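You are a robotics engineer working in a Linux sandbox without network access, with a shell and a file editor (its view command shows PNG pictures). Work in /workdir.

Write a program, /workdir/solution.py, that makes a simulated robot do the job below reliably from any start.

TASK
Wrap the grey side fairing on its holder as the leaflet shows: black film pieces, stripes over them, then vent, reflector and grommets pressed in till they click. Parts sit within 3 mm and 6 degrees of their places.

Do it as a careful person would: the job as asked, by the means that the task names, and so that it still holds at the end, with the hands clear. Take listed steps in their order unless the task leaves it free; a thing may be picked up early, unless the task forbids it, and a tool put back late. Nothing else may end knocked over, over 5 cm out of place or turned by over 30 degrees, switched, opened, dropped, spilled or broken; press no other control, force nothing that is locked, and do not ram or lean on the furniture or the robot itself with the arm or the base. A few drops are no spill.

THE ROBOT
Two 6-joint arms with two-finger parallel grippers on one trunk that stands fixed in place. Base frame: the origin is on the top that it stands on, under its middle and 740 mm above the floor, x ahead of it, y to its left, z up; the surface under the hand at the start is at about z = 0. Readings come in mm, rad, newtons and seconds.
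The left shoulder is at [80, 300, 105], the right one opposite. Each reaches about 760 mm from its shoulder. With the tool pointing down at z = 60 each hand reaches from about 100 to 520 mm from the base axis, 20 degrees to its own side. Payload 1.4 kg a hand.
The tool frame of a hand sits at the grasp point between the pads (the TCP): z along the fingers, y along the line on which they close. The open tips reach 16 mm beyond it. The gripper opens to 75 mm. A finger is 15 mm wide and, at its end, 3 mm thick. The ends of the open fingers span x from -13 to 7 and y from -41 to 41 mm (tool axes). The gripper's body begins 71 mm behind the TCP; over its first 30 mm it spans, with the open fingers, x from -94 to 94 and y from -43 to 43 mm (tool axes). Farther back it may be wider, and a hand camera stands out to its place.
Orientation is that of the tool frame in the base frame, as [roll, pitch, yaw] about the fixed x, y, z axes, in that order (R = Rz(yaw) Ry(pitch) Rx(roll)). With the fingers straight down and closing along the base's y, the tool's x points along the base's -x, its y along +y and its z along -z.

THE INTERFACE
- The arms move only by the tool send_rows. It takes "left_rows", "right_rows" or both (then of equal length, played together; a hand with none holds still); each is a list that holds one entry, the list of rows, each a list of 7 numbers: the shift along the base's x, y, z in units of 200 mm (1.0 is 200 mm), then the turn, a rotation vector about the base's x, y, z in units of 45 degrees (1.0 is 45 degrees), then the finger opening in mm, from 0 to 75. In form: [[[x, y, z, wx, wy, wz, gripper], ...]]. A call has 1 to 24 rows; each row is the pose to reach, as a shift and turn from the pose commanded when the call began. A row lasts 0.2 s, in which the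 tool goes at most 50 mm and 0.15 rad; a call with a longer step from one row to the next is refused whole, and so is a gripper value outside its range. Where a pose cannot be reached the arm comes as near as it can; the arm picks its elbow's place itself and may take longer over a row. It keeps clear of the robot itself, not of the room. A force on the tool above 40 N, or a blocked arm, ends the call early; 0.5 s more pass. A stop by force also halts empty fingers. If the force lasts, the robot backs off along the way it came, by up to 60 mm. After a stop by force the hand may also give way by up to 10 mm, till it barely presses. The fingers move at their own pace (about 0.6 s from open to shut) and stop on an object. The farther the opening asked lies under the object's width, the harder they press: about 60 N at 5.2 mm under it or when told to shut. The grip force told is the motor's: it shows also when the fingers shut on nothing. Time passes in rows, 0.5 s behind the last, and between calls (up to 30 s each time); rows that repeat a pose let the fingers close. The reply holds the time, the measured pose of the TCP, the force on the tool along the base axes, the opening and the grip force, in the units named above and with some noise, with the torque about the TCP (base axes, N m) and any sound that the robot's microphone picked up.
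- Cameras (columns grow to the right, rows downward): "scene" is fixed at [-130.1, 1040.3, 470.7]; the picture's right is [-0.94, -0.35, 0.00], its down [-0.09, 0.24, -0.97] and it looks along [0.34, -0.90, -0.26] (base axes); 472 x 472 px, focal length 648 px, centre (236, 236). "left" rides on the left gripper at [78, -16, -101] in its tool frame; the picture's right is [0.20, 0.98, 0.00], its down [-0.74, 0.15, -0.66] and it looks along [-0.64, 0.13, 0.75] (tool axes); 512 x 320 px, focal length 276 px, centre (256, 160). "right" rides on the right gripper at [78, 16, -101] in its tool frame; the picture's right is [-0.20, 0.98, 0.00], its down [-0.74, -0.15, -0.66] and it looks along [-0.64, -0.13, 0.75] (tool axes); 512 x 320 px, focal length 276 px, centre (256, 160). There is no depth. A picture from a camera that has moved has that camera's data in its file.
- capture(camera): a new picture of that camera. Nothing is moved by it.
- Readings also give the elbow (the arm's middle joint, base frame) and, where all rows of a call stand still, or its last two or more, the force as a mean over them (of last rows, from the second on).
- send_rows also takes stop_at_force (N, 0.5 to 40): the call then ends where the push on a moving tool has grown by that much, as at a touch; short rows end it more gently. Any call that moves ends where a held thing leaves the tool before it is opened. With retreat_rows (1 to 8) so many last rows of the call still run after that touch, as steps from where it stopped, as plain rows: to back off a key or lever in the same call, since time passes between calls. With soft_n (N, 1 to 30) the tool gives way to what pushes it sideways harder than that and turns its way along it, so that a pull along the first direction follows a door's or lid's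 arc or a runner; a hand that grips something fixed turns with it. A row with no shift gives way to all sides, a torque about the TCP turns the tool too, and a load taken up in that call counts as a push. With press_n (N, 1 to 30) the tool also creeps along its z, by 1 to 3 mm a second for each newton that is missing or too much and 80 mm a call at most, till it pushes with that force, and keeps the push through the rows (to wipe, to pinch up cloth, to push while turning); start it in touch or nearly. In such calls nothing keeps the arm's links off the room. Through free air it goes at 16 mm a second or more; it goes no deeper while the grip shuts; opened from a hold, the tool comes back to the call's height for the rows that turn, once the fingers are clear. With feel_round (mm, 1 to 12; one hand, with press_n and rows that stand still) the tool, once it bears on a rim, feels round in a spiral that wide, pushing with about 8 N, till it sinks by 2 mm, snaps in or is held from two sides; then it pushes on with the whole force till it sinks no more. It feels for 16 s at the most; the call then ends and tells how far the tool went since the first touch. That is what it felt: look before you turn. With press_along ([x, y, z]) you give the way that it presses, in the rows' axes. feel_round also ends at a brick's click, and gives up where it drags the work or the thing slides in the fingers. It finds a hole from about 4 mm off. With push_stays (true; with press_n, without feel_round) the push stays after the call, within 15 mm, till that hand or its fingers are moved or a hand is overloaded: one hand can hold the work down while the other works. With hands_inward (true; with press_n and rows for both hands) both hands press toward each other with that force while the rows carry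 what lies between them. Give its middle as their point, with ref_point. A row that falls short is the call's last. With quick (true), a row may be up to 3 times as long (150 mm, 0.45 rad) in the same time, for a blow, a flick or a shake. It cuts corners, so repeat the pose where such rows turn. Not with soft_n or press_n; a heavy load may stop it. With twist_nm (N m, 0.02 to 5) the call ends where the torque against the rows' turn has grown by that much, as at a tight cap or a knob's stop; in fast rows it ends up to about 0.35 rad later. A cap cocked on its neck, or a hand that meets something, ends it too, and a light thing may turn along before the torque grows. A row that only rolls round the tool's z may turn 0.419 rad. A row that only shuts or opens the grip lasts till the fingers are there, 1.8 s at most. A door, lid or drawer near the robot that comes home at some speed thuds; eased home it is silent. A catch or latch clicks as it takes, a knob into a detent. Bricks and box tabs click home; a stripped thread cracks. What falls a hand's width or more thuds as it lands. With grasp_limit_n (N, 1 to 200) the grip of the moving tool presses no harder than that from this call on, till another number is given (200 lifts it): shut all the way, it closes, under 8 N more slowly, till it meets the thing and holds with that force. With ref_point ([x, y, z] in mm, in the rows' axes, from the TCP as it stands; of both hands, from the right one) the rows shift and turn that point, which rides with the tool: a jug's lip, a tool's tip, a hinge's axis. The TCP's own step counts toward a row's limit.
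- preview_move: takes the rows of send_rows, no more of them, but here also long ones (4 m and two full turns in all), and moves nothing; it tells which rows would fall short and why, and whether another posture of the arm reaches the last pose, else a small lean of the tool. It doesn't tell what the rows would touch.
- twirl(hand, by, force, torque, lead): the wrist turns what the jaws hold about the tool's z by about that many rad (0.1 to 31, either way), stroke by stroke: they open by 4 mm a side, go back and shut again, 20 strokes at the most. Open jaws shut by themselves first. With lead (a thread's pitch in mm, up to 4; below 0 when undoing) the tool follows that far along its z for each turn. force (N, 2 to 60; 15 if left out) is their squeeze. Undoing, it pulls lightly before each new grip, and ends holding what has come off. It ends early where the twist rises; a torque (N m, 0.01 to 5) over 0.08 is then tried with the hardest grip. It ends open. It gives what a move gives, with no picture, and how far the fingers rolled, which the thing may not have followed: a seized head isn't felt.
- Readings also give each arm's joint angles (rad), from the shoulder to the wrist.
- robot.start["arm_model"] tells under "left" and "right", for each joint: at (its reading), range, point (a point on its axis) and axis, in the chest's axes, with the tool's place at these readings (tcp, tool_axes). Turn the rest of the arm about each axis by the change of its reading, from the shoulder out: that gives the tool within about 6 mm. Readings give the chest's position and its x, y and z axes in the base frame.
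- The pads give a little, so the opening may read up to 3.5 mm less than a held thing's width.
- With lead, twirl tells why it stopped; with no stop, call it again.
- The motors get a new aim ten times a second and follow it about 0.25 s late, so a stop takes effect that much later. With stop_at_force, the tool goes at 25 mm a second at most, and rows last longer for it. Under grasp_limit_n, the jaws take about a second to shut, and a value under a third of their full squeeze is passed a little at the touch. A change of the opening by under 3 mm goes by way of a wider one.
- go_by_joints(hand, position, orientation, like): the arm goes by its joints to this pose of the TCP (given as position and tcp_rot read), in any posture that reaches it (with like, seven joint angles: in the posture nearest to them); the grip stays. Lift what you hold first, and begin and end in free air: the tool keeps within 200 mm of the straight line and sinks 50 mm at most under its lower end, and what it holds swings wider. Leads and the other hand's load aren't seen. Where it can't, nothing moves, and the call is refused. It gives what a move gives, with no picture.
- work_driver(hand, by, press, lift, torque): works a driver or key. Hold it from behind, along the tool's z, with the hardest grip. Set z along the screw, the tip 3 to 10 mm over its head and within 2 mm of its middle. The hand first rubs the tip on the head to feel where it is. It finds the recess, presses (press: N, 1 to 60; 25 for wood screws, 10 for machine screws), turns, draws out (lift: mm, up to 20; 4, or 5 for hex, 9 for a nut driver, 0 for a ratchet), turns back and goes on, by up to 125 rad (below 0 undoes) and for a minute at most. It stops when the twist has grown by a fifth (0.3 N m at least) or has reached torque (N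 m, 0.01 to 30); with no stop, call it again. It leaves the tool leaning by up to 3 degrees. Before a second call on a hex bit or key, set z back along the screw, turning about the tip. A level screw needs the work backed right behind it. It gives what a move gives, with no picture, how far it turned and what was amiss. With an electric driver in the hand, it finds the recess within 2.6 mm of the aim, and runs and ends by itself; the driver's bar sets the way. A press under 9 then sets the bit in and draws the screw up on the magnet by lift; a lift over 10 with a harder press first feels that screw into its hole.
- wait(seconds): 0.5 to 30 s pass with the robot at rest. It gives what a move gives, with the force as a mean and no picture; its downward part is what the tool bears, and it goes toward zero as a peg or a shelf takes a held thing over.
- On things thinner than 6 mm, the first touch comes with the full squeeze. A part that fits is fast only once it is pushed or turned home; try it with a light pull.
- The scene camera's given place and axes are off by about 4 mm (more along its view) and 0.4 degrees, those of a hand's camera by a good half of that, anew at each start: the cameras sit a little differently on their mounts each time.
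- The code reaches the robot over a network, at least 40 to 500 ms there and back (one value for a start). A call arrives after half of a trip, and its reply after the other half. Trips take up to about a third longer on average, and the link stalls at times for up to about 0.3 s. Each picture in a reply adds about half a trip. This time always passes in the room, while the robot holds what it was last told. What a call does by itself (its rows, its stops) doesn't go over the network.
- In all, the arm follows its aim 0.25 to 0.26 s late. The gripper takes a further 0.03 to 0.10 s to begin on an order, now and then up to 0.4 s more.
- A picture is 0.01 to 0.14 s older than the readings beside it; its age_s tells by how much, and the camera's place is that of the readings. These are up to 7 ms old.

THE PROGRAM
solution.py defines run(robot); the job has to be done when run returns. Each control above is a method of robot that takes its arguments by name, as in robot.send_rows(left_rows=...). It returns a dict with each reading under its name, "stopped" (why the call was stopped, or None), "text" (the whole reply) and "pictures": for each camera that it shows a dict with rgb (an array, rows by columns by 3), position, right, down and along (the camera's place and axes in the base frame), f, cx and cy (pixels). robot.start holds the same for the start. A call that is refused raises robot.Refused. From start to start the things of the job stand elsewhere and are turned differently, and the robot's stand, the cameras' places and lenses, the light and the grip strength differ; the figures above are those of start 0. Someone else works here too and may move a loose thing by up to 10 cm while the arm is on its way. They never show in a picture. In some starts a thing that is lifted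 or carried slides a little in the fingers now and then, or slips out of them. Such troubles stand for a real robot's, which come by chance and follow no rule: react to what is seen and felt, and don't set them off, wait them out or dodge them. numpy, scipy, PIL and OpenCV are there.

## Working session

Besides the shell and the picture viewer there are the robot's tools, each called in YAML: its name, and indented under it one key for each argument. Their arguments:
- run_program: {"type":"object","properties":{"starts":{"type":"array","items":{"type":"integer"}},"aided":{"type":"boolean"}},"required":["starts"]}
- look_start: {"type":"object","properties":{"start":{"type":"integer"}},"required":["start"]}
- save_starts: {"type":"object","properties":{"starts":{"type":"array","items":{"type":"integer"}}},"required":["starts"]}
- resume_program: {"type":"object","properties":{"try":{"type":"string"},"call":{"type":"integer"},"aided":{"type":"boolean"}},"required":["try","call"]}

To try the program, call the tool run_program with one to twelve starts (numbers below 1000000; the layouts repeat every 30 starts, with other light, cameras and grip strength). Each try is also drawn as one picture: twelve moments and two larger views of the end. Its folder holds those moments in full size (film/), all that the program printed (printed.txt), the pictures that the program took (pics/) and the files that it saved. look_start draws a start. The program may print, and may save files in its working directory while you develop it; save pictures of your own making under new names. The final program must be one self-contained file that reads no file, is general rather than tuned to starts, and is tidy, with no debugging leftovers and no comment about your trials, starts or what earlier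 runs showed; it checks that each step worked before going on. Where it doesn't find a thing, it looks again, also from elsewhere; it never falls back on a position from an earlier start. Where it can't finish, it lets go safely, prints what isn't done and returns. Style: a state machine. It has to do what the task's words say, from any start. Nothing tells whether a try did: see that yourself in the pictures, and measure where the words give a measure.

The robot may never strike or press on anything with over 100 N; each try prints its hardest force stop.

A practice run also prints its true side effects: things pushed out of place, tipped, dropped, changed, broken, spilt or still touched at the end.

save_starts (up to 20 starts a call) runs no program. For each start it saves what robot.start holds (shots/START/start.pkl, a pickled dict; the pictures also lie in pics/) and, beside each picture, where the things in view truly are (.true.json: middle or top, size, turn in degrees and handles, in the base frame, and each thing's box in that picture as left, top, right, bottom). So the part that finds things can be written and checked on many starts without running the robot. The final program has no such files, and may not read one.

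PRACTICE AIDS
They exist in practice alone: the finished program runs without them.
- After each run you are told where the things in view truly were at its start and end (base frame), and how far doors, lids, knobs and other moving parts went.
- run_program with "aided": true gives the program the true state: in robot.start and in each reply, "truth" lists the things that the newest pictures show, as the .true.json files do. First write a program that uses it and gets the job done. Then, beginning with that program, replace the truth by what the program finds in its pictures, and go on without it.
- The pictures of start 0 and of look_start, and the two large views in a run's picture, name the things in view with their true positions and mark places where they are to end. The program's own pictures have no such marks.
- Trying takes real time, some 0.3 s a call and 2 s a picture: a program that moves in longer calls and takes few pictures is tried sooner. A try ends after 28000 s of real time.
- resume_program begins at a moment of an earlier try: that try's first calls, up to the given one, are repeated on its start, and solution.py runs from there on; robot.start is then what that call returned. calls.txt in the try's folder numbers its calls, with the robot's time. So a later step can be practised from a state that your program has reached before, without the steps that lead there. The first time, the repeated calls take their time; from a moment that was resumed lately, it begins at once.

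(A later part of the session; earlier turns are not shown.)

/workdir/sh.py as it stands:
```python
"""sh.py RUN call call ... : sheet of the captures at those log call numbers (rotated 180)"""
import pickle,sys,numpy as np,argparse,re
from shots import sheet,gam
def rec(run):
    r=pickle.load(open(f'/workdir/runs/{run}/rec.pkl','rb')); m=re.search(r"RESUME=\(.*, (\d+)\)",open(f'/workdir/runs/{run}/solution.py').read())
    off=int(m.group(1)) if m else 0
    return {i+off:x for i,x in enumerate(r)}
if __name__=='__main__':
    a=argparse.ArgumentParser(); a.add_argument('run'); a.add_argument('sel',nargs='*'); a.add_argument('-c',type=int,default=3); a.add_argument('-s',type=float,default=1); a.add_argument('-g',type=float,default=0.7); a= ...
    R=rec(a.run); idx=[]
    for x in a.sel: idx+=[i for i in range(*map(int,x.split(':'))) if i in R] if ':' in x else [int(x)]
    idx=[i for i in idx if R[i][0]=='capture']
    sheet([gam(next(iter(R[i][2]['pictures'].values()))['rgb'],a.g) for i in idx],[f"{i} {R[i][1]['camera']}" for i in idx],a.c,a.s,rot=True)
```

```bash
cd /workdir && cat src/e_robot.py
```

```text
# --------------------------------------------------------------------------------- the robot

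SHUT, AJAR, WIDE = 0, 8, 75
# Solids that only stand for things that may be there.
VAGUE = ('unknown', 'clutter')
DEAD_BAND = deg(0.2)
STIFFNESS = vec(80, 80, 80, 10, 10, 10)
# How far an arm's errors may go: joint zeros, joint sag per N m, and shift and tilt of base and camera.
ERROR_SPREAD = np.r_[deg([1.5, 2, 3, 3, 3, 4]), deg([0.001, 0.3, 0.4, 1, 1.5, 1]),
                     6, 6, 4, deg([0.6, 0.8, 0.001]), 0.01, 0.01, 0.01, deg([0.25] * 3)]


class Trouble(Exception):
    """A step did not work."""


class Hopeless(Trouble):
    """A step did not work, and trying it again is of no use."""


def camera_pose(picture):
    return frame(vec(*picture['position']), vec(*picture['right']), vec(*picture['along']))


def hovering(tool, normal):
    """From where the fingertips come down on a surface, and where they go afterwards."""
    return shift(9 * normal) @ tool @ shift(-15 * Z)


def first_that(costs, works, limit=600):
    """Index of the cheapest candidate for which works(indices) is true, or None."""
    order = np.argsort(costs)[:limit]
    order = order[np.isfinite(costs[order])]
    for begin in range(0, len(order), 24):
        batch = order[begin:begin + 24]
        good = works(batch)
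        if good.any():
            return batch[good.argmax()]
    return None


def shortest_way(stops, free):
    """Some of the stops, from the first to the second, such that free(a, b) holds for each leg; or None."""
    costs = norm(stops[:, None] - stops) ** 2
    checked = functools.lru_cache(None)(lambda a, b: free(stops[a], stops[b]))
    for _ in range(150):
        following = dijkstra(costs, indices=1, return_predecessors=True)[1]
        if following[0] < 0:
            break
        chain = [0]
        while chain[-1] != 1:
            chain.append(following[chain[-1]])
        blocked = [(a, b) for a, b in zip(chain, chain[1:]) if not checked(a, b)]
        for a, b in blocked:
            costs[a, b] = costs[b, a] = np.inf
        if not blocked:
            way = [0]
            while way[-1] != 1:
                way.append(next(b for b in chain[::-1] if checked(way[-1], b)))
            return stops[way]
    return None


def gap(centres, radii, others, other_radii):
    """The least distance between two sets of balls, with some allowance."""
    squares = ((centres ** 2).sum(-1)[..., None] + (others ** 2).sum(-1)[..., None, :]
               - 2 * centres @ np.swapaxes(others, -1, -2))
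    return (np.sqrt(np.maximum(squares, 0)) - radii[:, None] - other_radii).min((-1, -2)) - 5


class Arm:
    """One arm. Joint angles q are always the motors' readings; tool poses are the true ones."""

    def __init__(self, robot, hand, bench):
        self.robot, self.hand, self.bench = robot, hand, bench
        self.errors = np.zeros(len(ERROR_SPREAD))
        self.other = None
        self.load, self.claim, self.heard = np.zeros((0, 4)), [], ''
        self.take_in(robot.start)
        self.aim, self.grip = self.tcp, self.opening
        picture = robot.start['pictures'][hand]
        self.told_mount = self.mount = TIP_TO_TCP @ inv(self.tcp) @ camera_pose(picture)
        self.focal, self.wood = picture['f'], WOOD * np.median(picture['rgb'])
        self.random = np.random.default_rng(0)

    def take_in(self, reply):
        self.reply = reply
        self.tcp = shift(reply[self.hand + '_position'])
        self.tcp[:3, :3] = Rotation.from_euler('xyz', reply[self.hand + '_tcp_rot']).as_matrix()
        self.q = joints_for(self.hand, self.tcp @ inv(TIP_TO_TCP))
        self.opening = reply[self.hand + '_opening']
        self.force = vec(*reply[self.hand + '_ft_force'])

    # Where the arm truly is.

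    def _bend(self, q, errors):
        return errors[..., :6] + errors[..., 6:12] * gravity_torques(self.hand, q)

    def _base(self, errors):
        foot = shift(shoulder(self.hand) * (1, 1, 0))
        return foot @ nudge(errors[..., 12:18]) @ inv(foot)

    def links(self, q, errors=None):
        errors = self.errors if errors is None else errors
        base = self._base(errors)
        return [base @ link for link in link_poses(self.hand, q + self._bend(q, errors))]

    def camera(self, q, errors=None):
        errors = self.errors if errors is None else errors
        return self.links(q, errors)[-1] @ nudge(errors[..., 18:]) @ self.mount

    @property
    def tool(self):
        return self.links(self.q)[-1]

    def solve(self, tool):
        q = bent = joints_for(self.hand, inv(self._base(self.errors)) @ tool)
        for _ in range(3):
            q = bent - self._bend(q, self.errors)
        return q

    # What is in the way.

    def balls(self, q, opening, shape=gripper_balls):
        """Centres and radii of balls that cover the arm, the gripper and what it holds."""
        links = self.links(q)
        hand = np.vstack([shape(self.hand, opening), self.load])
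        centres = [apply(links[int(link)], centre)[..., None, :]
                   for link, centre in zip(ARM_BALLS[:, 0], ARM_BALLS[:, 1:4])]
        return np.concatenate(centres + [apply(links[-1], hand[:, :3])], -2), np.r_[ARM_BALLS[:, 4], hand[:, 3]]

    def room(self, q, opening=None, touching=(), alone=False):
        """How far the arm stays from everything but the named things, for each row of q."""
        opening = self.grip if opening is None else opening
        centres, radii = self.balls(q, opening)
        room = (self.bench.distance(centres, touching) - radii)[:, 1:].min(-1)
        centres, radii = self.balls(q, opening, gripper_bulk)
        hand = centres[:, WRIST_BALL:], radii[WRIST_BALL:]
        room = np.minimum(room, gap(*hand, centres[:, :3], radii[:3]))
        room = np.minimum(room, gap(*hand, shoulder(self.hand) - np.outer((25, 60), Z), vec(69, 69)))
        if not alone:
            others, sizes = self.other.balls(np.vstack([self.other.q, *self.other.claim]), self.other.opening,
                                             gripper_bulk)
            room = np.minimum(room, gap(centres, radii, others.reshape(-1, 3), np.tile(sizes, len(others))))
        return np.where(joint_room(q) > 0.012, room, -np.inf)

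    def choose(self, tools, costs, margin, opening=None, touching=()):
        """The cheapest of these tool poses that is in reach and free, or None."""
        q = self.solve(tools)
        slack = joint_room(q)
        costs = np.where(slack > 0.04, costs + np.maximum(0.2 - slack, 0) * 5, np.inf)
        best = first_that(costs, lambda i: self.room(q[i], opening, touching) > margin)
        return None if best is None else tools[best]

    def strain(self, tools, opening, touching=(), brushing=1.5):
        """What speaks against each tool pose when the other arm is away; inf if it is not possible."""
        q = self.solve(tools)
        slack, room = joint_room(q), np.full(len(q), -np.inf)
        fine = slack > 0.02
        if fine.any():
            room[fine] = self.room(q[fine], opening, touching, alone=True)
        tight = 12 * np.maximum(0.15 - slack, 0) + np.maximum(4 - room, 0) / 3 + 4 * np.maximum(1 - room, 0)
        return np.where(room > -brushing, tight, np.inf)

    def route(self, goal, opening):
        """Joint angles along a free way to the goal."""
        def leg(a, b):
            return a + spaced(a, b, 0.06)[:, None] * (b - a)

        def free(a, b):
            q = leg(a, b)
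            from_ends = np.minimum(norm(q - self.q), norm(q - goal))
            return (self.room(q, opening) > np.minimum(least + 3.3 * margin * from_ends, margin)).all()

        ends = self.room(np.array([self.q, goal]), opening)
        least = min(ends[np.isfinite(ends)], default=0) - 1
        for margin in (12, 9, 5):
            if free(self.q, goal):
                return leg(self.q, goal)
            stops = self.q + self.random.uniform(-0.3, 1.3, (900, 1)).clip(0, 1) * (goal - self.q)
            stops += self.random.normal(0, 1, stops.shape) * self.random.uniform(0.04, 0.55, (len(stops), 1))
            way = shortest_way(np.vstack([self.q, goal, stops[self.room(stops, opening) > margin + 2]]), free)
            if way is not None:
                return np.vstack([leg(a, b) for a, b in zip(way, way[1:])])
        raise Trouble(f'the {self.hand} arm finds no free way')

    # Moving.

    def send(self, tcps, grip, gradually=False, **options):
        """Plays TCP poses as the motors count them; tells whether all of them were played."""
        rows = []
        for a, b in zip([self.aim, *tcps], tcps):
            length = max(norm(place(b) - place(a)) / 48, norm(rotvec(b @ inv(a))) / 0.145)
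            rows.extend(between(a, b, spaced([0], [length], 1)))
        grips = np.linspace(self.grip if gradually else grip, grip, len(rows) + 1)[1:].clip(SHUT, WIDE)
        for begin in range(0, len(rows), 24):
            part = np.array(rows[begin:begin + 24])
            steps = np.c_[(place(part) - place(self.aim)) / 200, rotvec(part @ inv(self.aim)) / deg(45),
                          grips[begin:begin + 24]]
            reply = self.robot.send_rows(**{self.hand + '_rows': [steps.tolist()]}, **options)
            self.take_in(reply)
            self.other.take_in(reply)
            self.aim, self.grip = part[-1], steps[-1, 6]
            self.heard += str(reply.get('heard', ''))
            if reply['stopped'] or 'out of reach' in reply['text']:
                self.aim = self.tcp
                return False
        return True

    def play(self, path, grip=None, in_air=True, **options):
        """Goes through these joint angles, a row for each, leading each joint by its dead band."""
        if joint_room(path).min() < -0.1:
            raise Trouble(f'a pose is out of reach of the {self.hand} arm')
        lead, previous = self._lead()
        rows = []
        for q in np.clip(path, JOINT_LOW, JOINT_HIGH):
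            lead, previous = np.clip(lead + 3 * (q - previous), -DEAD_BAND, DEAD_BAND), q
            rows.append(q + lead)
        tcps = link_poses(self.hand, np.array(rows))[-1] @ TIP_TO_TCP
        done = self.send(tcps, self.grip if grip is None else grip, **options)
        if done and in_air:
            reached = link_poses(self.hand, self.q + lead)[-1] @ TIP_TO_TCP
            self.aim = between(self.aim, reached, 0.5 if norm(place(reached) - place(self.aim)) < 6 else 1.0)
        return done

    def _lead(self):
        """How far the command leads the joints now, and where it means them to be."""
        command = joints_for(self.hand, self.aim @ inv(TIP_TO_TCP))
        lead = np.clip(command - self.q, -DEAD_BAND, DEAD_BAND)
        return lead, command - lead

    def follow(self, path, pace=40, rest=0, **options):
        """Goes through these joint angles at pace mm a row, and rests for some rows."""
        path = np.vstack([self._lead()[1], path])
        tcps = link_poses(self.hand, path)[-1] @ TIP_TO_TCP
        steps = np.maximum(norm(np.diff(place(tcps), axis=0)) / pace,
                           norm(rotvec(tcps[1:] @ inv(tcps[:-1]))) / min(0.12, pace / 200))
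        clock = np.r_[0, np.cumsum(steps + 1e-6)]
        ticks = np.r_[spaced([0], clock[-1:], 1), np.ones(rest)] * clock[-1]
        return self.play(np.stack([np.interp(ticks, clock, angles) for angles in path.T], 1), **options)

    def glide(self, *tools, **options):
        """Goes in straight lines through the tool poses."""
        return self.follow(self.solve(line_through([self.tool, *tools])), **options)

    def travel(self, tool, grip=None, **options):
        """Goes to the tool pose by a free way."""
        widest = max(self.opening, self.grip if grip is None else grip)
        if not self.follow(self.route(self.solve(tool), widest), grip=grip, **options):
            raise Trouble(f'the {self.hand} arm was stopped on its way')

    def settle(self, tool, within, tries=4):
        """Corrects the tool's place until it is that near to the pose."""
        for _ in range(tries):
            if norm(place(self.tool) - place(tool)) < within:
                break
            self.glide(tool, pace=5, rest=2)

    def set_grip(self, grip, **options):
        """Opens or shuts the fingers; a stop halts them, so they are then told again."""
        for _ in range(3):
            if self.send([self.aim] * 2, grip, **options):
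                break

    @contextlib.contextmanager
    def carrying(self, points, radius=0):
        """Counts balls round these points of the tool's frame as a part of the arm."""
        self.load = np.c_[points, np.full(len(points), radius)]
        try:
            yield
        finally:
            self.load = np.zeros((0, 4))

    # Looking.

    def view_of(self, picture):
        rgb = picture['rgb'].astype(np.float32)
        wood = wood_colour(rgb)
        self.wood = self.wood if wood is None else wood
        q = joints_for(self.hand, camera_pose(picture) @ inv(self.told_mount))
        view = View(rgb, self.wood, self.focal, self.camera(q))
        view.q, view.tool, view.opening = q, self.links(q)[-1], self.opening
        view.cover([apply(view.tool, p) for p in finger_pieces(self.opening) + [corners(*GRIPPER_BODY)]], 5)
        other = self.other
        view.cover([apply(other.tool, p) for p in finger_pieces(other.opening)], 5)
        centres, radii = other.balls(other.q, other.opening)
        ball = unit(corners(-np.ones(3), np.ones(3)))
        ball = 1.1 * np.vstack([ball, np.eye(3), -np.eye(3)])
        view.cover([c + r * ball for c, r in zip(centres, radii) if r > 10], 2)
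        return view

    def snap(self):
        return self.view_of(self.robot.capture(camera=self.hand)['pictures'][self.hand])

    def hides(self, points, eyes):
        """Which points this arm hides from each of the eyes."""
        centres, radii = self.balls(self.q, self.opening)
        sight = (eyes[:, None] - points)[:, :, None]
        off = centres - points[:, None]
        along = np.clip((off * sight).sum(-1) / (sight ** 2).sum(-1), 0, 1)
        return (norm(off - along[..., None] * sight) < radii + 4).any(-1)

    def viewpoint(self, points, distance, toward, grip, wrist=(0, 0), stiffness=0.3):
        """A free tool pose from which the camera, looking about toward, sees the points best."""
        target = points.mean(0)
        away, around = (a[7:] for a in grid(deg([0, 10, 20, 32, 45]), deg(np.arange(0, 360, 45))))
        axes = frame(np.zeros(3), vec(0.3, 0.9, 0.1), toward) @ turn(Z, around) @ turn(X, away)
        eyes = target - distance * axes[:, :3, 2]
        hidden = self.bench.hides(points, eyes[:, None], VAGUE) | self.other.hides(points, eyes)
        which, roll, scale, row = grid(np.flatnonzero(hidden.mean(1) < 0.5), deg(np.arange(0, 360, 15)),
                                       (1, 0.87, 0.75, 1.2), (65, 110))
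        ray = frame(np.zeros(3), X, np.c_[0 * row, row - HEIGHT / 2, 0 * row + self.focal])
        eyes = target + scale[:, None] * (eyes[which] - target)
        cameras = shift(eyes) @ axes[which] @ turn(Z, roll) @ inv(ray)
        blank = View(np.zeros((1, 1, 3)), WOOD, self.focal, self.mount)
        blank.cover(finger_pieces(grip) + [corners(*GRIPPER_BODY)], 10)
        tools = cameras @ inv(self.mount)
        missed = (hidden[which] | ~blank.shows(apply(inv(tools), points), 20)).mean(1)
        q = joints_for(self.hand, tools)
        costs = (8 * missed + away[which] / deg(20) + 6 * abs(scale - 1)
                 + stiffness * (2 * abs(q[:, 4] - wrist[0]) + abs(q[:, 5] - wrist[1])))
        return self.choose(tools, np.where(missed < 0.5, costs, np.inf), 12, grip)

    def look_at(self, points, distance, toward, grip=WIDE, **options):
        """Goes to such a viewpoint and takes a picture; None if there is none."""
        tool = self.viewpoint(points, distance, toward, grip, **options)
        if tool is None:
            return None
        self.travel(tool, grip, rest=2)
        return self.snap()

    # Pressing.

    def fingertips_on(self, points, normal):
        """Free tool poses that set the shut fingertips on these points of a surface, or None."""
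        lean, around, roll = grid(deg([0, 15, 30, 45, 58, 68]), *[deg(np.arange(0, 360, 15))] * 2)
        attitude = frame(np.zeros(3), X, -normal) @ turn(Z, around) @ turn(Y, -lean) @ turn(Z, roll)
        tip, shaft = (apply(attitude, corners((x0, -y, z), (x1, y, z))) for z, x0, x1, _, y in FINGER[:2])
        bearing = np.exp(-tip @ normal / 0.5)
        attitude = shift(-np.einsum('nk,nkc->nc', bearing, tip) / bearing.sum(1)[:, None]) @ attitude
        outer = points[np.unique(np.r_[points[:, :2].argmin(0), points[:, :2].argmax(0)])]
        touching = shift(outer + 3 * normal)[:, None] @ attitude
        q = self.solve(np.concatenate([touching, hovering(touching, normal)]))
        slack = joint_room(q).min(0)
        costs = lean / deg(15) + 5 * np.maximum(0.3 - slack, 0) + 0.15 * norm(q[0] - self.q)
        tip_first = (shaft @ normal).min(1) > (tip @ normal).min(1) + 5

        def works(chosen):
            room = self.room(q[:, chosen].reshape(-1, 6), SHUT, ('fairing', 'clutter'))
            return room.reshape(len(q), -1).min(0) > 5

        best = first_that(np.where((slack > 0.11) & tip_first, costs, np.inf), works, len(costs))
        return None if best is None else shift(points) @ attitude[best]

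    def push(self, force, rows=3):
        """Pushes with this force on what the tool touches; with no force, just stops pushing."""
        return self.play(np.tile(self.q + self.give(self.q, force), (rows, 1)), in_air=False)

    def give(self, q, force):
        """How far the command must lie beyond the joint angles for the fingertips to exert the force."""
        links = self.links(q)
        levers = [np.cross(link[..., :3, :3] @ axis, place(links[-1]) - place(link))
                  for link, axis in zip(links, JOINT_AXES)]
        return np.stack(levers, -1).swapaxes(-1, -2) @ force / 1000 / STIFFNESS

    def pecks(self, tools, normal, force):
        """For each tool pose on a surface, the joint angles of rows that press there and lift off again."""
        above, touching = (self.solve(shift(height * normal) @ tools) for height in (7, 1.5))
        pressing = [touching + self.give(touching, -share * force * normal) for share in (0.3, 1, 1)]
        return np.stack([above, touching, *pressing, touching, above], 1)

    def lag(self):
        """How far the fingertips are held back from where the command would bring them."""
        return place(self.links(self._lead()[1])[-1]) - place(self.tool)


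class Bench:
    """What stands on the bench, as far as it is known."""

    def __init__(self):
        self.solids = {'bench': Solid([(0, 0, 1, 0)]), 'pole': Solid.box((-200, -60, 0), (55, 60, 900)),
                       'unknown': Solid([(0, 0, 1, 125)]), 'clutter': Solid([(0, 0, 1, 24)]),
                       'back': Solid([(-0.92, 0, 0.39, -480)])}

    def distance(self, points, but=()):
        return np.min([solid.distance(points) for name, solid in self.solids.items() if name not in but], 0)

    def hides(self, points, eye, but=()):
        return np.any([solid.hides(points, eye) for name, solid in self.solids.items() if name not in but], 0)

    def blank_out(self, view, level):
        """Covers in the view what stands above the level, and the arms' feet."""
        pixels = np.dstack(np.meshgrid(np.arange(2, WIDTH, 4), np.arange(2, HEIGHT, 4)))
        hidden = self.hides(view.on_level(pixels, level), view.eye, VAGUE)
        view.covered |= cv2.dilate(np.kron(hidden, np.ones((4, 4))).astype(np.uint8), np.ones((5, 5)))
        view.cover([shoulder(hand) + corners((-45, -105, -105), (45, 105, -100)) for hand in SIDE], 3)
        return view

    def set_fairing(self, pose):
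        """Enters the fairing and the fixtures round its holder."""
        for name, solid in (('fairing', FAIRING), ('holder', Solid.box((-148, -94, 0), (148, 94, 20))),
                            ('board', Solid.box((-156, 129, 0), (134, 185, 16))),
                            ('back', Solid([(0, -0.87, 0.5, -213)])),
                            ('rack', Solid.box((458, -75, 0), (600, 210, 20))),
                            ('panels', Solid([*Solid.box((472, -5, 0), (531, 155, 125)).planes, (0, -0.57, 0.82, 43)])),
                            ('sign', Solid.box((560, -62, 0), (580, 196, 80))),
                            ('rolls', Solid.box((250, 300, 0), (700, 500, 450)))):
            self.solids[name] = solid.at(pose)

    def set_block(self, hand, pose):
        self.solids[hand + ' block'] = Solid.box((-84, -105, 0), (84, 105, 71)).at(pose)


class Calibration:
    """Finds the errors of both arms, and where the fairing is, from all fits to the fairing."""

    def __init__(self, arms):
        self.arms, self.sightings, self.fairing = arms, {arm: [] for arm in arms}, None

    def add(self, arm, view, fit):
        noise = np.diag(np.r_[[0.6] * 3, [deg(0.2)] * 3] ** 2)
        trust = np.linalg.cholesky(np.linalg.inv(np.linalg.inv(fit.info + 1e-4 * np.eye(6)) + noise)).T
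        self.sightings[arm].append((view.q, inv(fit.pose) @ view.camera, trust))
        if self.fairing is None:
            self.fairing = frame(place(fit.pose) * (1, 1, 0), fit.pose[:3, 0], Z)
        for _ in range(3):
            self.improve()

    def improve(self):
        size = len(ERROR_SPREAD)
        spread = np.r_[ERROR_SPREAD, ERROR_SPREAD, 100, 100, 0.5]
        state = np.r_[self.arms[0].errors, self.arms[1].errors, 0, 0, 0] / spread
        normal, pull = np.eye(len(state)), -state
        for k, arm in enumerate(self.arms):
            if not self.sightings[arm]:
                continue
            q, seen, trust = map(np.array, zip(*self.sightings[arm]))
            own = np.r_[k * size + np.arange(size), -3, -2, -1]
            trials = (state[own] + 1e-4 * np.eye(size + 4, size + 3, -1))[:, None] * spread[own]
            fairing = self.fairing @ self._slide(trials[..., size:])
            misses = step_of(seen @ inv(arm.camera(q, trials[..., :size])) @ fairing)
            misses = np.einsum('nij,tnj->tni', trust, misses)
            misses = (misses / np.sqrt(1 + norm(misses[0]) / 8)[:, None]).reshape(len(trials), -1)
            slopes = (misses[1:] - misses[0]) / 1e-4
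            normal[np.ix_(own, own)] += slopes @ slopes.T
            pull[own] -= slopes @ misses[0]
        state = (state + np.linalg.solve(normal, pull)) * spread
        self.arms[0].errors, self.arms[1].errors = state[:size], state[size:-3]
        self.fairing = self.fairing @ self._slide(state[-3:])

    @staticmethod
    def _slide(step):
        return shift(step * (1, 1, 0)) @ turn(Z, step[..., 2])
```

```bash
cd /workdir && cat src/b_arm.py hook.py x_part.py x_all.py src/j_job.py
```

```text
# --------------------------------------------------------------------------- shape of an arm

SIDE = {'left': 1, 'right': -1}
JOINT_AXES = (Z, Y, Y, Y, X, Z)
JOINT_LOW = vec(-2.58, -1.535, 0.40, -1.535, -1.535, -2.059)
JOINT_HIGH = vec(2.58, 2.059, 3.054, 1.535, 1.535, 2.059)
LINKS = np.array([(20, 0, 0), (0, 0, 264.03), (-60.03, 0, 245), (0, 0, 74.04), (0, 0, 0)], float)
WRIST_TO_TIP = vec(44, 0, 182.28)
TIP_TO_TCP = shift([0, 0, -16])
LINK_MASSES = ((1, 1.4, (0, 0, 132)), (2, 1.0, (-30, 0, 122)), (3, 0.45, (0, 0, 37)),
               (4, 0.4, (0, 0, 0)), (5, 0.7, (15, 0, 70)))
# Balls (link, x, y, z, radius) that cover the arm behind the gripper.
ARM_BALLS = np.array([(1, 0, 0, 90, 48), (1, 0, 0, 150, 48), (1, 0, 0, 210, 52), (2, -15, 0, 0, 68),
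                      (2, -60, 0, 50, 52), (2, -60, 0, 105, 44), (2, -60, 0, 155, 42),
                      (2, -60, 0, 200, 42), (3, 0, 0, 0, 50), (3, -62, 0, 66, 54),
                      (5, 0, 0, -5, 40), (5, 0, 0, 28, 38), (5, 0, 0, 60, 38)], float)
WRIST_BALL = 9
# Cuts through a finger of the shut gripper: z, then from where to where it reaches in x and in y.
FINGER = np.array([(0, -6, 5.6, 0.2, 3.1), (-21.3, -24, 5.7, 0.4, 5.4), (-51, -51, 6.3, 2.4, 16.7),
                   (-61, -66, 6, 2, 25), (-68, -90, 6, 0, 28), (-82, -93, 6, 0, 28)])
GRIPPER_BODY = ((-93, -44, -102), (5, 44, -80))
# What comes lowest when the hand leans: its camera, or the back of its body.
HAND_ENDS = np.array([(81, 0, -122), (-86, -30, -88), (-86, 30, -88)])


def shoulder(hand):
    return vec(60, 300 * SIDE[hand], 105)


def link_poses(hand, q):
    """Poses of the six links and, last, of the tool, for joint angles q[..., 6]."""
    poses = [shift(shoulder(hand)) @ turn(Z, q[..., 0])]
    for joint in range(1, 6):
        poses.append(poses[-1] @ shift(LINKS[joint - 1]) @ turn(JOINT_AXES[joint], q[..., joint]))
    return poses + [poses[-1] @ shift(WRIST_TO_TIP)]


def joints_for(hand, tool):
    """Joint angles that put the tool at the pose(s); out of reach, the elbow is past its limit."""
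    wrist = apply(tool, -WRIST_TO_TIP) - shoulder(hand)
    swing = np.arctan2(wrist[..., 1], wrist[..., 0])
    m = turn(Z, -swing) @ tool
    pitch = (np.arctan2(m[..., 0, 2], m[..., 2, 2]) + 1) % (2 * np.pi) - 1
    out = norm(wrist[..., :2]) - LINKS[0, 0] - LINKS[3, 2] * np.sin(pitch)
    up = wrist[..., 2] - LINKS[3, 2] * np.cos(pitch)
    upper, fore = norm(LINKS[1:3])
    bend = np.arccos(np.clip((out ** 2 + up ** 2 - upper ** 2 - fore ** 2) / (2 * upper * fore), -1, 1))
    lift = np.arctan2(out, up) - np.arctan2(fore * np.sin(bend), upper + fore * np.cos(bend))
    elbow = bend - np.arctan2(LINKS[2, 0], LINKS[2, 2])
    return np.stack([swing, lift, elbow, pitch - lift - elbow, np.arcsin(np.clip(-m[..., 1, 2], -1, 1)),
                     np.arctan2(m[..., 1, 0], m[..., 1, 1])], -1)


def joint_room(q):
    return np.minimum(q - JOINT_LOW, JOINT_HIGH - q).min(-1)


def gravity_torques(hand, q):
    poses = link_poses(hand, q)
    torques = np.zeros(q.shape)
    for link, mass, centre in LINK_MASSES:
        centre = apply(poses[link], vec(*centre))
        for joint in range(1, link + 1):
            moment = np.cross(centre - place(poses[joint]), -9.81e-3 * mass * Z)
            torques[..., joint] += (moment * (poses[joint][..., :3, :3] @ JOINT_AXES[joint])).sum(-1)
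    return torques


def finger_pieces(opening):
    """Convex pieces (their corners, tool frame) of both fingers, from the tips back."""
    pieces = []
    for sign in (1, -1):
        rings = [[(x, sign * (opening / 2 + y), z) for x in (x0, x1) for y in (y0, y1)]
                 for z, x0, x1, y0, y1 in FINGER]
        pieces += [np.array(a + b) for a, b in zip(rings, rings[1:])]
    return pieces


def gripper_balls(hand, opening):
    """Balls (x, y, z, radius; tool frame) on the gripper, with more room the farther from the tips."""
    balls = []
    for z in (0, -4, -9, -16, -25, -36, -48, -60, -68, -80):
        x0, x1, y0, y1 = (np.interp(-z, -FINGER[:, 0], column) for column in FINGER.T[1:])
        for x in np.linspace(x0, x1, 2 + int((x1 - x0) / 24)):
            balls += [(x, sign * (opening / 2 + y), z, -0.07 * z) for sign in (1, -1) for y in (y0, y1)]
    balls += [(x, y, -92, 16) for x in (-86, -57, -29, 0) for y in (-36, 0, 36)]
    side = SIDE[hand]
    return np.array(balls + [(81, -16 * side, -122, 24), (45, -12 * side, -126, 14), (10, -6 * side, -128, 14)])


def gripper_bulk(hand, opening):
    """Coarser balls on the gripper, as wide as the robot's guard against meeting itself takes it."""
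    return np.array([(-48, 0, -72, 73), (81, -17 * SIDE[hand], -126, 34), (35, -10 * SIDE[hand], -126, 16)]
                    + [(x, sign * opening / 2, z, r) for x, z, r in ((0, -6, 5), (-8, -22, 15)) for sign in (1, -1)])


# ---- dev hook (not in the final program)
import pickle as _pk, sys as _sys, time as _time, traceback as _tb, types as _ty, io as _io
np.set_printoptions(precision=2,suppress=True,linewidth=200)
_REC=[]; _LOG=open('log.txt','w',buffering=1); _N=[0]; _CK={}
def log(*a): _LOG.write(' '.join(map(str,(f'[{_N[0]}]',*a)))+'\n')
_T0=_time.time(); LIMITS=[30,600]
class _Timeout(BaseException): pass
class _Robot:
    def __init__(s,r): s.r=r; s.start=r.start; s.Refused=r.Refused; _REC.append(('start',{},r.start))
    def __getattr__(s,name):
        def call(**k):
            if _time.time()-_T0>LIMITS[0]*60 or _N[0]-(RESUME[1] if RESUME else 0)>LIMITS[1]: raise _Timeout()
            o=getattr(s.r,name)(**k); _REC.append((name,k,o)); _N[0]+=1
            if name!='capture':
                extra=[l for l in o['text'].split('\n') if l and not l.startswith(('stops so far','t:','left_','right_','chest','left joints','right joints'))]
                if extra and name!='preview_move': log('  !',name,[a for a in k if 'rows' in a],' | '.join(extra)[:300])
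            return o
        return call
class _P(_pk.Pickler):
    def persistent_id(s,o):
        if isinstance(o,type) and o.__name__=='Refused': return ('refused',)
        if isinstance(o,_Robot): return 'robot'
        if isinstance(o,Film): return ('film',FILMS.index(o))
        if isinstance(o,type) and globals().get(o.__name__) is o and o is not Rotation: return ('class',o.__name__)
        if isinstance(o,Part): return ('part',PARTS.index(o))
def _dump(o): b=_io.BytesIO(); _P(b).dump(o); return b.getvalue()
def _load(b,robot):
    class U(_pk.Unpickler):
        def persistent_load(s,p): return robot if p=='robot' else robot.Refused if p[0]=='refused' else FILMS[p[1]] if p[0]=='film' else PARTS[p[1]] if p[0]=='part' else globals()[p[1]]
    return U(_io.BytesIO(b)).load()
def dev(main):
    def run(robot):
        t=_time.process_time()
        try: main(_Robot(robot))
        except _Timeout: log('WATCHDOG'); print('DEV WATCHDOG')
        except Exception: log(_tb.format_exc()); print('DEV CRASH')
        finally: log('cpu',_time.process_time()-t); _pk.dump(_REC,open('rec.pkl','wb')); _pk.dump(_CK,open('ck.pkl','wb'))
    return run
def watch(owner,name,say):
    f=getattr(owner,name) if not isinstance(owner,dict) else owner[name]
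    def g(*a,**k):
        r=f(*a,**k); say(r,*a,**k); return r
    g.__name__=name
    if isinstance(owner,dict): owner[name]=g
    else: setattr(owner,name,g)
def _st(T): return step_of(T)*[1,1,1,57.3,57.3,57.3]
_fit0=Fit.__init__
def _fit(s,views,e,pose,spread,reaches):
    _fit0(s,views,e,pose,spread,reaches); log('   fit',_sys._getframe(1).f_code.co_name,f'{s.found}/{s.seen}',_st(inv(pose)@s.pose))
Fit.__init__=_fit
def print(*a,_p=print): log('PRINT',*a); _p(*a)
def make_job(robot):
    if not RESUME: return Job(robot)
    ck=_pk.load(open(f'/workdir/runs/{RESUME[0]}/ck.pkl','rb')); _N[0]=RESUME[1]
    return _load(ck[RESUME[1]],robot)
def drive(job,stop=lambda name,piece: False):
    _JOB[:]=[job]
    while job.state!=job.end:
        name,piece=job.state.__name__,getattr(job.state.__self__,'name','')
        _CK[_N[0]]=_dump(job)
        if name not in ('steer','lower'): log('STATE',name,piece,'t',job.cell.arms['left'].reply['t'])
        if stop(name,piece): break
        if _time.time()-_T0>LIMITS[0]*60: raise _Timeout()
        job.step()
watch(FilmWork,'plan',lambda r,s: log('plan',s.name,'pitch',np.degrees(s.pitches).round(),'roll',np.sign(s.rolls),'skew %.0f'%np.degrees(s.skew),'side',s.side,'angle %.0f'%np.degrees(s.angle)))
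def _meas(r,s,v,ex):
    if not r: log('measure FAILED'); return
    f=s.film; h=f.hold; tip=vec(f.length/2,0,0); ta=f.bent(s.shape,tip)-f.bent(ex,tip); tb=f.bent(s.shape,h)-f.bent(ex,h)
    if not ex[4:].any(): log('FINAL',s.name,'x y deg',s.shape[:3]*(1,1,57.3),'corner %.1f'%norm(f.bent(s.shape,f.outline)-f.outline).max(),'col',np.percentile(v.colours(v.project(apply(s.fairing@f.target,f.bent(s.shape,f.spots(5,3))))),(10,50,90),axis=1).T.ravel().round(1)); return
    log('meas S%.2f r%d'%(s.share,s.looks),'tip %5.1f %5.1f'%tuple(ta[:2]),'tab %5.1f %5.1f %5.1f'%tuple(tb),'hd %4.1f'%np.degrees(s.shape[2]),'sl %2.0f'%np.degrees(s.shape[-1]),'off',s.offset.round(1),'skew %.0f'%np.degrees(s.skew),'F' if s.fairing is not s.cell.fairing else '-')
watch(FilmWork,'measure',_meas)
def _blk(s,spread,f=FilmWork.see_block):
    a=s.tools()[PINCHING]; r=f(s,spread); b=s.tools()[PINCHING]; B=s.cell.blocks[s.holder.hand][:3,:3]
    log('see_block',r,'moved',(place(b)-place(a))@B,'tool off',(place(s.holder.tool)-place(b))@B); return r
FilmWork.see_block=_blk
watch(FilmWork,'dab',lambda r,s,a,tools: log('dab',a.hand,len(tools),'off',(place(a.tool)-place(tools[-1]))@(s.cell.fairing@s.lying)[:3,:3],'lean %.0f'%np.degrees(np.arccos(-tools[0][:3,2]@(s.cell.fairing@s.lying)[:3,2])),'force',a.force))
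_LAG=[]
watch(Arm,'lag',lambda r,s: _LAG.append(int(round(norm(r)))) if _sys._getframe(2).f_code.co_name=='peel' else None)
watch(FilmWork,'peel',lambda r,s: (log('lags',_LAG),_LAG.clear()))
def variant():
    import os,re
    log('cwd',os.getcwd()); m=re.search(r'start(\d+)',os.getcwd())
    if m and not RESUME: return int(m.group(1))//30
    for k in range(100):
        try: os.mkdir(f'/workdir/cnt/{k}'); return k
        except FileExistsError: pass
def half_survey(c,hand):
    for arm in c.arms.values():
        up = shift(75 * Z) @ arm.tool; outward = unit(np.cross(Z, place(up) - shoulder(arm.hand)))
        arm.glide(frame(place(up), up[:3, 0], apply(turn(outward, deg(-20)), -Z)))
    arm=c.arms[hand]; c.park(arm.other); c.calibrate(arm); c.find_block(arm); del c.bench.solids['unknown']
watch(Search,'examine',lambda r,s,part,p: log('examine',part.name,p.round(),None if r is None else (place(r).round(1),'tilt %.0f'%np.degrees(np.arccos(min(1,r[2,2]))))))
watch(Search,'scan',lambda r,s,a,b: log('scan unseen',s.unseen.sum(),[(x[1].name[0],*x[0][:2].round().astype(int).tolist(),round(float(x[2]),1)) for x in s.blobs]))
watch(PartWork,'plan',lambda r,s: log('plan',s.name,s.arm.hand,s.hole,'cost %.1f lean %.0f roll %.0f op %.0f'%(s.pick.cost,np.degrees(s.pick.lean),np.degrees(s.pick.roll),s.pick.opening),'pick z',s.taking[:3,2],'x',s.taking[:3,0],'place z',(s.goal@s.grasp)[:3,2],'x',(s.goal@s.grasp)[:3,0],place(s.goal).round()))
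watch(PartWork,'in_hand',lambda r,s,v: log('in_hand',r,'tips',place(s.grasp).round(1),'turn',np.degrees(rotvec(s.grasp@inv(s.pick.grasp))).round(),'opening',s.arm.opening))
watch(PartWork,'touch',lambda r,s: log('touch tips',place(s.grasp).round(1),'at',place(s.held_pose()).round(1),'goal',place(inv(s.seat)@inv(s.cell.fairing)@s.goal).round(1)))
watch(globals(),'locate_part',lambda r,v,p,g,*a: log('locate',None if r[0] is None else ((place(r[0])-place(g))@v.tool[:3,:3]).round(1),r[1],'BLIND' if r[0] is g else ''))
_JOB=[]
def _pushlog(r,s,f,*a,**k):
    w=_JOB[0].queue[0]
    if f.any(): log('push',f[2],'force',s.force,'part-goal',place(inv(w.goal)@s.tool@inv(w.grasp)),'op',s.opening,s.heard)
watch(Arm,'push',_pushlog)
watch(PartWork,'move_part',lambda r,s,p: log('probe',place(p[-1])[:2],'->',r,'turn',np.degrees(rotvec(s.held_pose())),'F',s.arm.force,s.arm.heard))
watch(FilmWork,'rock_loose',lambda r,s,t: log('rock_loose',r,'lag %.1f'%norm(s.holder.lag())))
def _letgo(s,away,f=FilmWork.let_go):
    s.holder.snap(); f(s,away); log('let_go lag',s.holder.lag()@s.target[:3,:3],'helper',s.helper.lag()@s.target[:3,:3]); s.holder.snap()
FilmWork.let_go=_letgo
def _peel(s,f=FilmWork.peel):
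    r=f(s); return r
def _pinch(s,f=FilmWork.pinch):
    r=f(s); s.holder.snap(); return r
_pinch.__name__='pinch'; FilmWork.pinch=_pinch

@dev
def run(robot):
    job=make_job(robot)
    if not RESUME: job.queue[1:]=job.queue[7:]
    drive(job)
@dev
def run(robot): drive(make_job(robot))
# ----------------------------------------------------------------------------------- the job

TRIES = 5


class Job:
    """The state machine. A state is a method that returns the next state, or None when its work is done.

    A state that fails raises Trouble. Its work then names the state to go on with, a few times.
    """

    def __init__(self, robot):
        self.cell, self.refused = Cell(robot), robot.Refused
        self.queue = ([Survey(self.cell)] + [FilmWork(self.cell, film) for film in FILMS]
                      + [PartWork(self.cell, part) for part in PARTS for _ in part.places])
        self.state, self.troubles = self.queue[0].begin, []

    def next_work(self):
        del self.queue[0]
        self.troubles = []
        return self.queue[0].begin if self.queue else self.finish

    def give_up(self):
        with contextlib.suppress(Trouble, self.refused):
            self.queue[0].give_up(self.troubles[-1])
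        self.cell.faults += [f'the {work.name} is not done' for work in self.queue]
        return self.finish

    def finish(self):
        """Takes the hands clear, and tells how it went."""
        for arm in self.cell.arms.values():
            arm.claim = []
            with contextlib.suppress(Trouble, self.refused):
                self.cell.park(arm)
        print('Amiss: ' + '; '.join(self.cell.faults) if self.cell.faults else 'The fairing is wrapped and fitted.')
        return self.end

    def end(self):
        """The last state."""

    def step(self):
        try:
            self.state = self.state() or self.next_work
        except (Trouble, self.refused) as trouble:
            print(f'Trouble: {trouble}')
            self.troubles.append(self.state)
            hopeless = isinstance(trouble, Hopeless) or len(self.troubles) >= TRIES
            self.state = self.give_up if hopeless else self.queue[0].recovery(self.state)

    def run(self):
        while self.state != self.end:
            self.step()


def run(robot):
    Job(robot).run()
```

```bash
cd /workdir && cat lg.sh ck.py scene.py | head -80; echo; W=200 ./lg.sh 062_start1 205 | grep -v "   fit" | head -60
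```

```text
#!/bin/bash
# lg.sh RUN from-call [pattern to drop]
awk -v a=${2:-0} '/^\[[0-9]+\]/{n=substr($1,2)+0} n>=a' runs/$1/log.txt | grep -v -E "${3:- fit }|^  File|^    |STATE (next|begin)|^$|cpu" | cut -c1-${W:-170}
"""load(RUN) -> (namespace, {call: job loader}, rec)"""
import pickle,io,runpy,os,sys,numpy as np,core
from sh import rec
class FR:
    class Refused(Exception): pass
def job(run,call):
    ck=pickle.load(open(f'/workdir/runs/{run}/ck.pkl','rb')); call=max(k for k in ck if k<=call)
    class U(pickle.Unpickler):
        def persistent_load(s,p): return FR() if p=='robot' else FR.Refused if p[0]=='refused' else core.FILMS[p[1]] if p[0]=='film' else core.PARTS[p[1]] if p[0]=='part' else getattr(core,p[1])
    J=U(io.BytesIO(ck[call])).load()
    if not hasattr(J,'work'): J.work=J.queue[0] if J.queue else None
    return J
def view(J,R,call):
    """the view of that capture, with the arms as they stood"""
    for a in J.cell.arms.values():
        a.take_in(R[max(k for k in R if k<call and R[k][0]!='capture')][2])
    h=R[call][1]['camera']; pic=R[call][2]['pictures'][h]
    v=J.cell.arms[h].view_of(pic); v.rgb=pic['rgb']; return v
"""a Cell with the true poses of a layout, for planning tests"""
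from core import *
import pickle, tl
np.set_printoptions(precision=2,suppress=True,linewidth=200)
FIX={7:(318,-241),13:(318,9),17:(318,9),26:(318,9)}
RB={8:(451,-378,-96),21:(454,-399,-87),23:(459,-430,-90)}
class R:
    def __init__(s,i): s.start=pickle.load(open(f'/workdir/shots/{i}/start.pkl','rb'))
def cell(i,cls=Cell):
    c=cls(R(i)); T=tl.things(i); f=[t for t in T if 'grey side' in t['name']]
    if f: F=shift([*f[0]['centre'][:2],0])
    else:
        for n,off in (('slotted rack',(67,-524)),('fittings board',(157,11)),('side fairing leaflet',(351,11))):
            g=[t for t in T if t['name']==n]
            if g: F=shift([*(vec(*g[0]['centre'][:2])-off),0]); break
    if i in FIX: F=shift([*FIX[i],0])
    c.calibration.fairing=F@turn(Z,deg(-90)); c.bench.set_fairing(c.fairing); del c.bench.solids['unknown']
    for t in T:
        if t['name']=='liner block':
            h='left' if t['centre'][1]>F[1,3] else 'right'; c.blocks[h]=shift([*t['centre'][:2],0])@turn(Z,deg(t['yaw']+90)); c.bench.set_block(h,c.blocks[h])
    if i in RB: c.set_block('right',shift([*RB[i][:2],0])@turn(Z,deg(RB[i][2]+90)))
    c.things=T
    return c

def why(a,q,opening):
    c,r=a.balls(q[None],opening); d={n:(s.distance(c[0])-r) for n,s in a.bench.solids.items()}; n=min(d,key=lambda n:d[n].min())
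    return f'q {np.degrees(q).round()} jroom {joint_room(q):.2f} room {a.room(q[None],opening,alone=True)[0]:.1f} {n} {d[n].min():.1f} ball {d[n].argmin()}/{len(r)}'

[206] STATE check grommet t 383.8
[209] scan unseen 510 []
[211] scan unseen 498 []
[213] scan unseen 394 []
[216] scan unseen 364 []
[219] scan unseen 337 []
[221] scan unseen 316 []
[224] scan unseen 310 []
[227] scan unseen 278 [('g', 234, -232, 0.3)]
[233] examine grommet [ 234. -232.   11.] (array([ 237.6, -231.2,   12.5]), 'tilt 91')
[233] STATE approach grommet t 441.2
[233] plan grommet right None cost 0.0 lean 90 roll 0 op 34 pick z [ 0.03 -0.03 -1.  ] x [-0.96 -0.28 -0.02] place z [-0.01 -0.04 -1.  ] x [-0.72  0.69 -0.02] [ 230. -160.    9.]
[236] locate [-0.1  1.1 -0. ] True 
[236] STATE take grommet t 450.2
[239] locate [-0.6 -0.5 -0.1] True 
[242] locate [0.6 0.1 0.4] True 
[242] in_hand True tips [3.1 0.1 5. ] turn [-0.  0.  0.] opening 16.8
[242] STATE set_down grommet t 457.8
[247] STATE look_again grommet t 467.9
[253] examine grommet [ 229. -159.    9.] (array([ 229.4, -160.9,    8. ]), 'tilt 90')
[253] STATE approach grommet t 476.5
[253] plan grommet right None cost 2.6 lean -60 roll 0 op 33 pick z [ 0.32 -0.4  -0.86] x [ 0.65 -0.57  0.5 ] place z [ 0.56  0.47 -0.68] x [-0.52 -0.44 -0.73] [ 170. -100.    8.]
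[256] locate [1.  0.  0.6] True 
[256] STATE take grommet t 485.4
[259] locate [ 0.6 -0.3  0.3] True 
[261] locate [ 0.1 -0.3  0. ] True 
[264] locate [-0.2  0.2 -0.1] True 
[264] in_hand True tips [2.3 0.2 4.3] turn [-0.  0. -0.] opening 17.0
[264] STATE set_down grommet t 494.1
[267]   ! send_rows ['right_rows'] right hand out of reach, approached as far as the arm can: row 2 (row 2: the arm would meet the robot's body; short by 4.0 mm and 0.0 rad)
[270] STATE look_again grommet t 505.8
[276] examine grommet [ 170. -100.    9.] (array([ 155.1, -110.8,    9.2]), 'tilt 89')
[276] STATE approach grommet t 516.4
[276] plan grommet right None cost 2.5 lean 45 roll 0 op 34 pick z [ 0.55  0.43 -0.72] x [-0.59 -0.42 -0.69] place z [ 0.29 -0.5  -0.82] x [ 0.41 -0.71  0.57] [ 210. -160.    8.]
[279] locate [2.6 0.4 0.1] True 
[279] STATE take grommet t 528.3
[280]   ! send_rows ['right_rows'] right hand out of reach, approached as far as the arm can: row 3 (row 3: the arm would meet the robot's body; short by 3.0 mm and 0.0 rad)
[281]   ! send_rows ['right_rows'] right hand out of reach, approached as far as the arm can: row 1 (row 1: the arm would meet the robot's body; short by 7.0 mm and 0.0 rad)
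[282] locate [ 0.  -0.4 -0. ] True 
[283]   ! send_rows ['right_rows'] right hand out of reach, approached as far as the arm can: row 1 (row 1: the arm would meet the robot's body; short by 6.0 mm and 0.0 rad)
[284] locate [-0. -0. -0.] True 
[285]   ! send_rows ['right_rows'] right hand out of reach, approached as far as the arm can: row 1 (row 1: the arm would meet the robot's body; short by 6.0 mm and 0.0 rad)
[286] locate [-0.   0.1  0. ] True 
[288]   ! send_rows ['right_rows'] right hand out of reach, approached as far as the arm can: row 1 (row 1: the arm would meet the robot's body; short by 7.0 mm and 0.0 rad)
[288] PRINT Trouble: the grommet is not in the fingers
[288] STATE look_again grommet t 535.6
[294] examine grommet [ 154. -111.    9.] (array([ 154.7, -110.5,    9.1]), 'tilt 92')
[294] STATE approach grommet t 544.8
[294] plan grommet right None cost 2.9 lean 45 roll 0 op 34 pick z [ 0.58  0.44 -0.69] x [-0.56 -0.39 -0.73] place z [ 0.29 -0.5  -0.82] x [ 0.41 -0.71  0.57] [ 210. -160.    8.]
[297] locate [ 2.3 -0.8  0.1] True 
[297] STATE take grommet t 556.4
[298]   ! send_rows ['right_rows'] right hand out of reach, approached as far as the arm can: row 2 (row 2: the arm would meet the robot's body; short by 4.0 mm and 0.0 rad)
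[299]   ! send_rows ['right_rows'] right hand out of reach, approached as far as the arm can: row 1 (row 1: the arm would meet the robot's body; short by 6.0 mm and 0.0 rad)
[300] locate [ 0.4 -0.4  0. ] True 
[301]   ! send_rows ['right_rows'] right hand out of reach, approached as far as the arm can: row 1 (row 1: the arm would meet the robot's body; short by 6.0 mm and 0.0 rad)
[302] locate [0.1 0.  0. ] True 
[303]   ! send_rows ['right_rows'] right hand out of reach, approached as far as the arm can: row 1 (row 1: the arm would meet the robot's body; short by 5.0 mm and 0.0 rad)
[304] locate [-0.  0.  0.] True 
[306]   ! send_rows ['right_rows'] right hand out of reach, approached as far as the arm can: row 1 (row 1: the arm would meet the robot's body; short by 8.0 mm and 0.0 rad)
[306] PRINT Trouble: the grommet is not in the fingers
```

```bash
cd /workdir && W=220 ./lg.sh 062_start27 150 | grep -v "   fit" | head -50; cat src/g_cell.py | head -70
```

```text
[150]   ! send_rows ['right_rows'] heard: snap
[150] push -5.5 force [1.4 0.7 5.7] part-goal [ 0.85 -0.05 -0.48] op 17.0 snap
[153] STATE check grommet t 295.9
[156] scan unseen 535 [('g', 477, 54, 0.9), ('g', 417, -239, 0.8)]
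[159] scan unseen 507 [('g', 477, 54, 0.9), ('g', 417, -239, 0.8)]
[162] scan unseen 501 [('g', 477, 54, 0.9), ('g', 417, -239, 0.8)]
[165] scan unseen 438 [('g', 477, 54, 0.9), ('g', 417, -239, 0.8)]
[168] scan unseen 406 [('g', 477, 54, 0.9), ('g', 417, -239, 0.8), ('g', 237, -357, 0.3)]
[174] examine grommet [ 237. -357.   11.] (array([ 238.5, -357.1,   14.3]), 'tilt 94')
[174] STATE approach grommet t 344.5
[174] plan grommet right None cost 0.0 lean 95 roll 0 op 34 pick z [ 0.01  0.03 -1.  ] x [-0.82  0.57  0.01] place z [-0.03 -0.01 -1.  ] x [-0.08 -1.    0.01] [ 230. -240.   10.]
[177] locate [0.4 0.1 0.1] True 
[177] STATE take grommet t 352.6
[180] locate [0.3 0.2 0.1] True 
[183] locate [-0.1  0.3 -0. ] True 
[183] in_hand True tips [1.8 0.3 5.5] turn [0. 0. 0.] opening 16.8
[183] STATE set_down grommet t 360.1
[188] STATE look_again grommet t 372.7
[194] examine grommet [ 230. -241.   10.] (array([ 230.9, -239.1,    8.7]), 'tilt 90')
[194] STATE approach grommet t 384.0
[194] plan grommet right None cost 5.6 lean -55 roll 0 op 34 pick z [ 0.08  0.56 -0.82] x [0.04 0.82 0.57] place z [ 0.63  0.37 -0.68] x [-0.59 -0.34 -0.73] [ 170. -120.    8.]
[198] locate [ 2.6 -1.2  1.5] True 
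[198] STATE take grommet t 397.5
[201] locate [-0.4 -0.3 -0.3] True 
[204] locate [-1.  -0.  -0.6] True 
[204] in_hand True tips [1.6 0.  1.7] turn [0. 0. 0.] opening 17.0
[204] STATE set_down grommet t 405.3
[205]   ! send_rows ['right_rows'] right hand out of reach, approached as far as the arm can: row 24 (row 24: the arm would meet the robot's body; short by 6.0 mm and 0.035 rad)
[205] PRINT Trouble: the right arm was stopped on its way
[205] STATE put_back grommet t 411.4
[205] STATE set_down grommet t 411.4
[206]   ! send_rows ['right_rows'] right hand out of reach, approached as far as the arm can: row 1 (row 1: the arm would meet the robot's body; short by 8.0 mm and 0.035 rad)
[206] PRINT Trouble: the right arm was stopped on its way
[206] STATE put_back grommet t 413.5
[206] STATE set_down grommet t 413.5
[207]   ! send_rows ['right_rows'] right hand out of reach, approached as far as the arm can: row 1 (row 1: the arm would meet the robot's body; short by 7.0 mm and 0.035 rad)
[207] PRINT Trouble: the right arm was stopped on its way
[207] STATE put_back grommet t 415.6
[207] STATE set_down grommet t 415.6
[208]   ! send_rows ['right_rows'] right hand out of reach, approached as far as the arm can: row 1 (row 1: the arm would meet the robot's body; short by 7.0 mm and 0.035 rad)
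[208] PRINT Trouble: the right arm was stopped on its way
[208] STATE put_back grommet t 417.7
[208] STATE set_down grommet t 417.7
[209]   ! send_rows ['right_rows'] right hand out of reach, approached as far as the arm can: row 1 (row 1: the arm would meet the robot's body; short by 6.0 mm and 0.035 rad)
[209] PRINT Trouble: the right arm was stopped on its way
[209] STATE give_up  t 419.5
[210]   ! send_rows ['right_rows'] right hand out of reach, approached as far as the arm can: row 1 (row 1: the arm would meet the robot's body; short by 7.0 mm and 0.035 rad)
[210] STATE finish  t 421.6
[211] PRINT Amiss: the grommet is not done; the grommet is not done
# ------------------------------------------------------------------------- the bench as a whole

class Cell:
    """The robot at its bench, and what it knows of the things there."""

    def __init__(self, robot):
        self.bench = Bench()
        self.arms = {hand: Arm(robot, hand, self.bench) for hand in SIDE}
        left, right = self.arms.values()
        left.other, right.other = right, left
        self.calibration = Calibration([left, right])
        self.blocks = {}
        self.done, self.faults = {}, []
        self.search = Search(self)

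    @property
    def fairing(self):
        return self.calibration.fairing

    def park(self, arm):
        side = SIDE[arm.hand]
        ahead, x, y, z = grid([0.55, 0.75], [330, 290, 370], [380, 440, 320], [210, 250, 290])
        tools = frame(np.c_[x, side * y, z], -X, np.c_[ahead, 0 * x + 0.15 * side, 0 * x - 0.82])
        tool = arm.choose(tools, np.arange(len(tools), dtype=float), 15)
        if tool is None:
            raise Trouble(f'the {arm.hand} arm finds no place to wait')
        if norm(place(tool) - place(arm.tool)) > 10:
            arm.travel(tool)

    def sight_fairing(self, arm, view, search=False):
        """Fits the fairing in the view and calibrates with it; gives the fit or None."""
        fit = None if self.fairing is None else fit_fairing(view, self.fairing, self.done)
        if fit is None and search:
            fit = spot_fairing(view, (100, -420), (520, 320))
        if fit is not None:
            self.calibration.add(arm, view, fit)
            self.bench.set_fairing(self.fairing)
        return fit

    def find_fairing(self, arm):
        for y in (-50, -190, 90, -50):
            guess = shift([300, y, 0]) @ turn(Z, deg(-90)) if self.fairing is None else self.fairing
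            view = arm.look_at(apply(guess, RIM + 2 * Z), 390, vec(0.45, -0.3 * SIDE[arm.hand] + y / 1000, -0.85),
                               AJAR)
            if view is not None and self.sight_fairing(arm, view, search=True):
                return
        raise Trouble('the fairing is not to be seen')

    def calibrate(self, arm):
        """Finds the camera's true mount from the fingers, and the arm's errors from views of the fairing."""
        side = SIDE[arm.hand]
        views = [arm.view_of(arm.robot.start['pictures'][arm.hand])]
        views[0].opening = arm.robot.start[arm.hand + '_opening']
        self.find_fairing(arm)
        for toward, wrist in (((0.5, -0.3, -0.8), (0, 0)), ((0.1, -0.5, -0.85), (-0.4, 0.8)),
                              ((0.6, -0.1, -0.8), (0.6, -0.2)), ((0.7, -0.55, -0.5), (0, -1.2)),
                              ((0.2, -0.8, -0.55), (-0.6, 1.5)), ((0.5, -0.6, -0.6), (-0.7, -0.4)),
                              ((0.3, -0.2, -0.9), (0.3, 0.6)), ((0.6, -0.4, -0.7), (0.3, -0.7))):
            view = arm.look_at(apply(self.fairing, RIM + 2 * Z), 280, vec(*toward) * (1, side, 1), AJAR,
                               wrist=side * vec(*wrist), stiffness=1.5)
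            if view is not None and self.sight_fairing(arm, view, search=True):
                views.append(view)
        if len(views) < 5:
            raise Trouble(f'the {arm.hand} camera sees the fairing too badly')
        for view in views:
            view.camera = arm.told_mount
            view.covered[:] = 0
        fit = Fit(views, finger_edges, np.eye(4), (2, 2, 2, 1e-4, 1e-4, 1e-4), (9, 6, 4, 2, 2))
        arm.mount = inv(fit.pose) @ arm.told_mount
        for _ in range(3):
```

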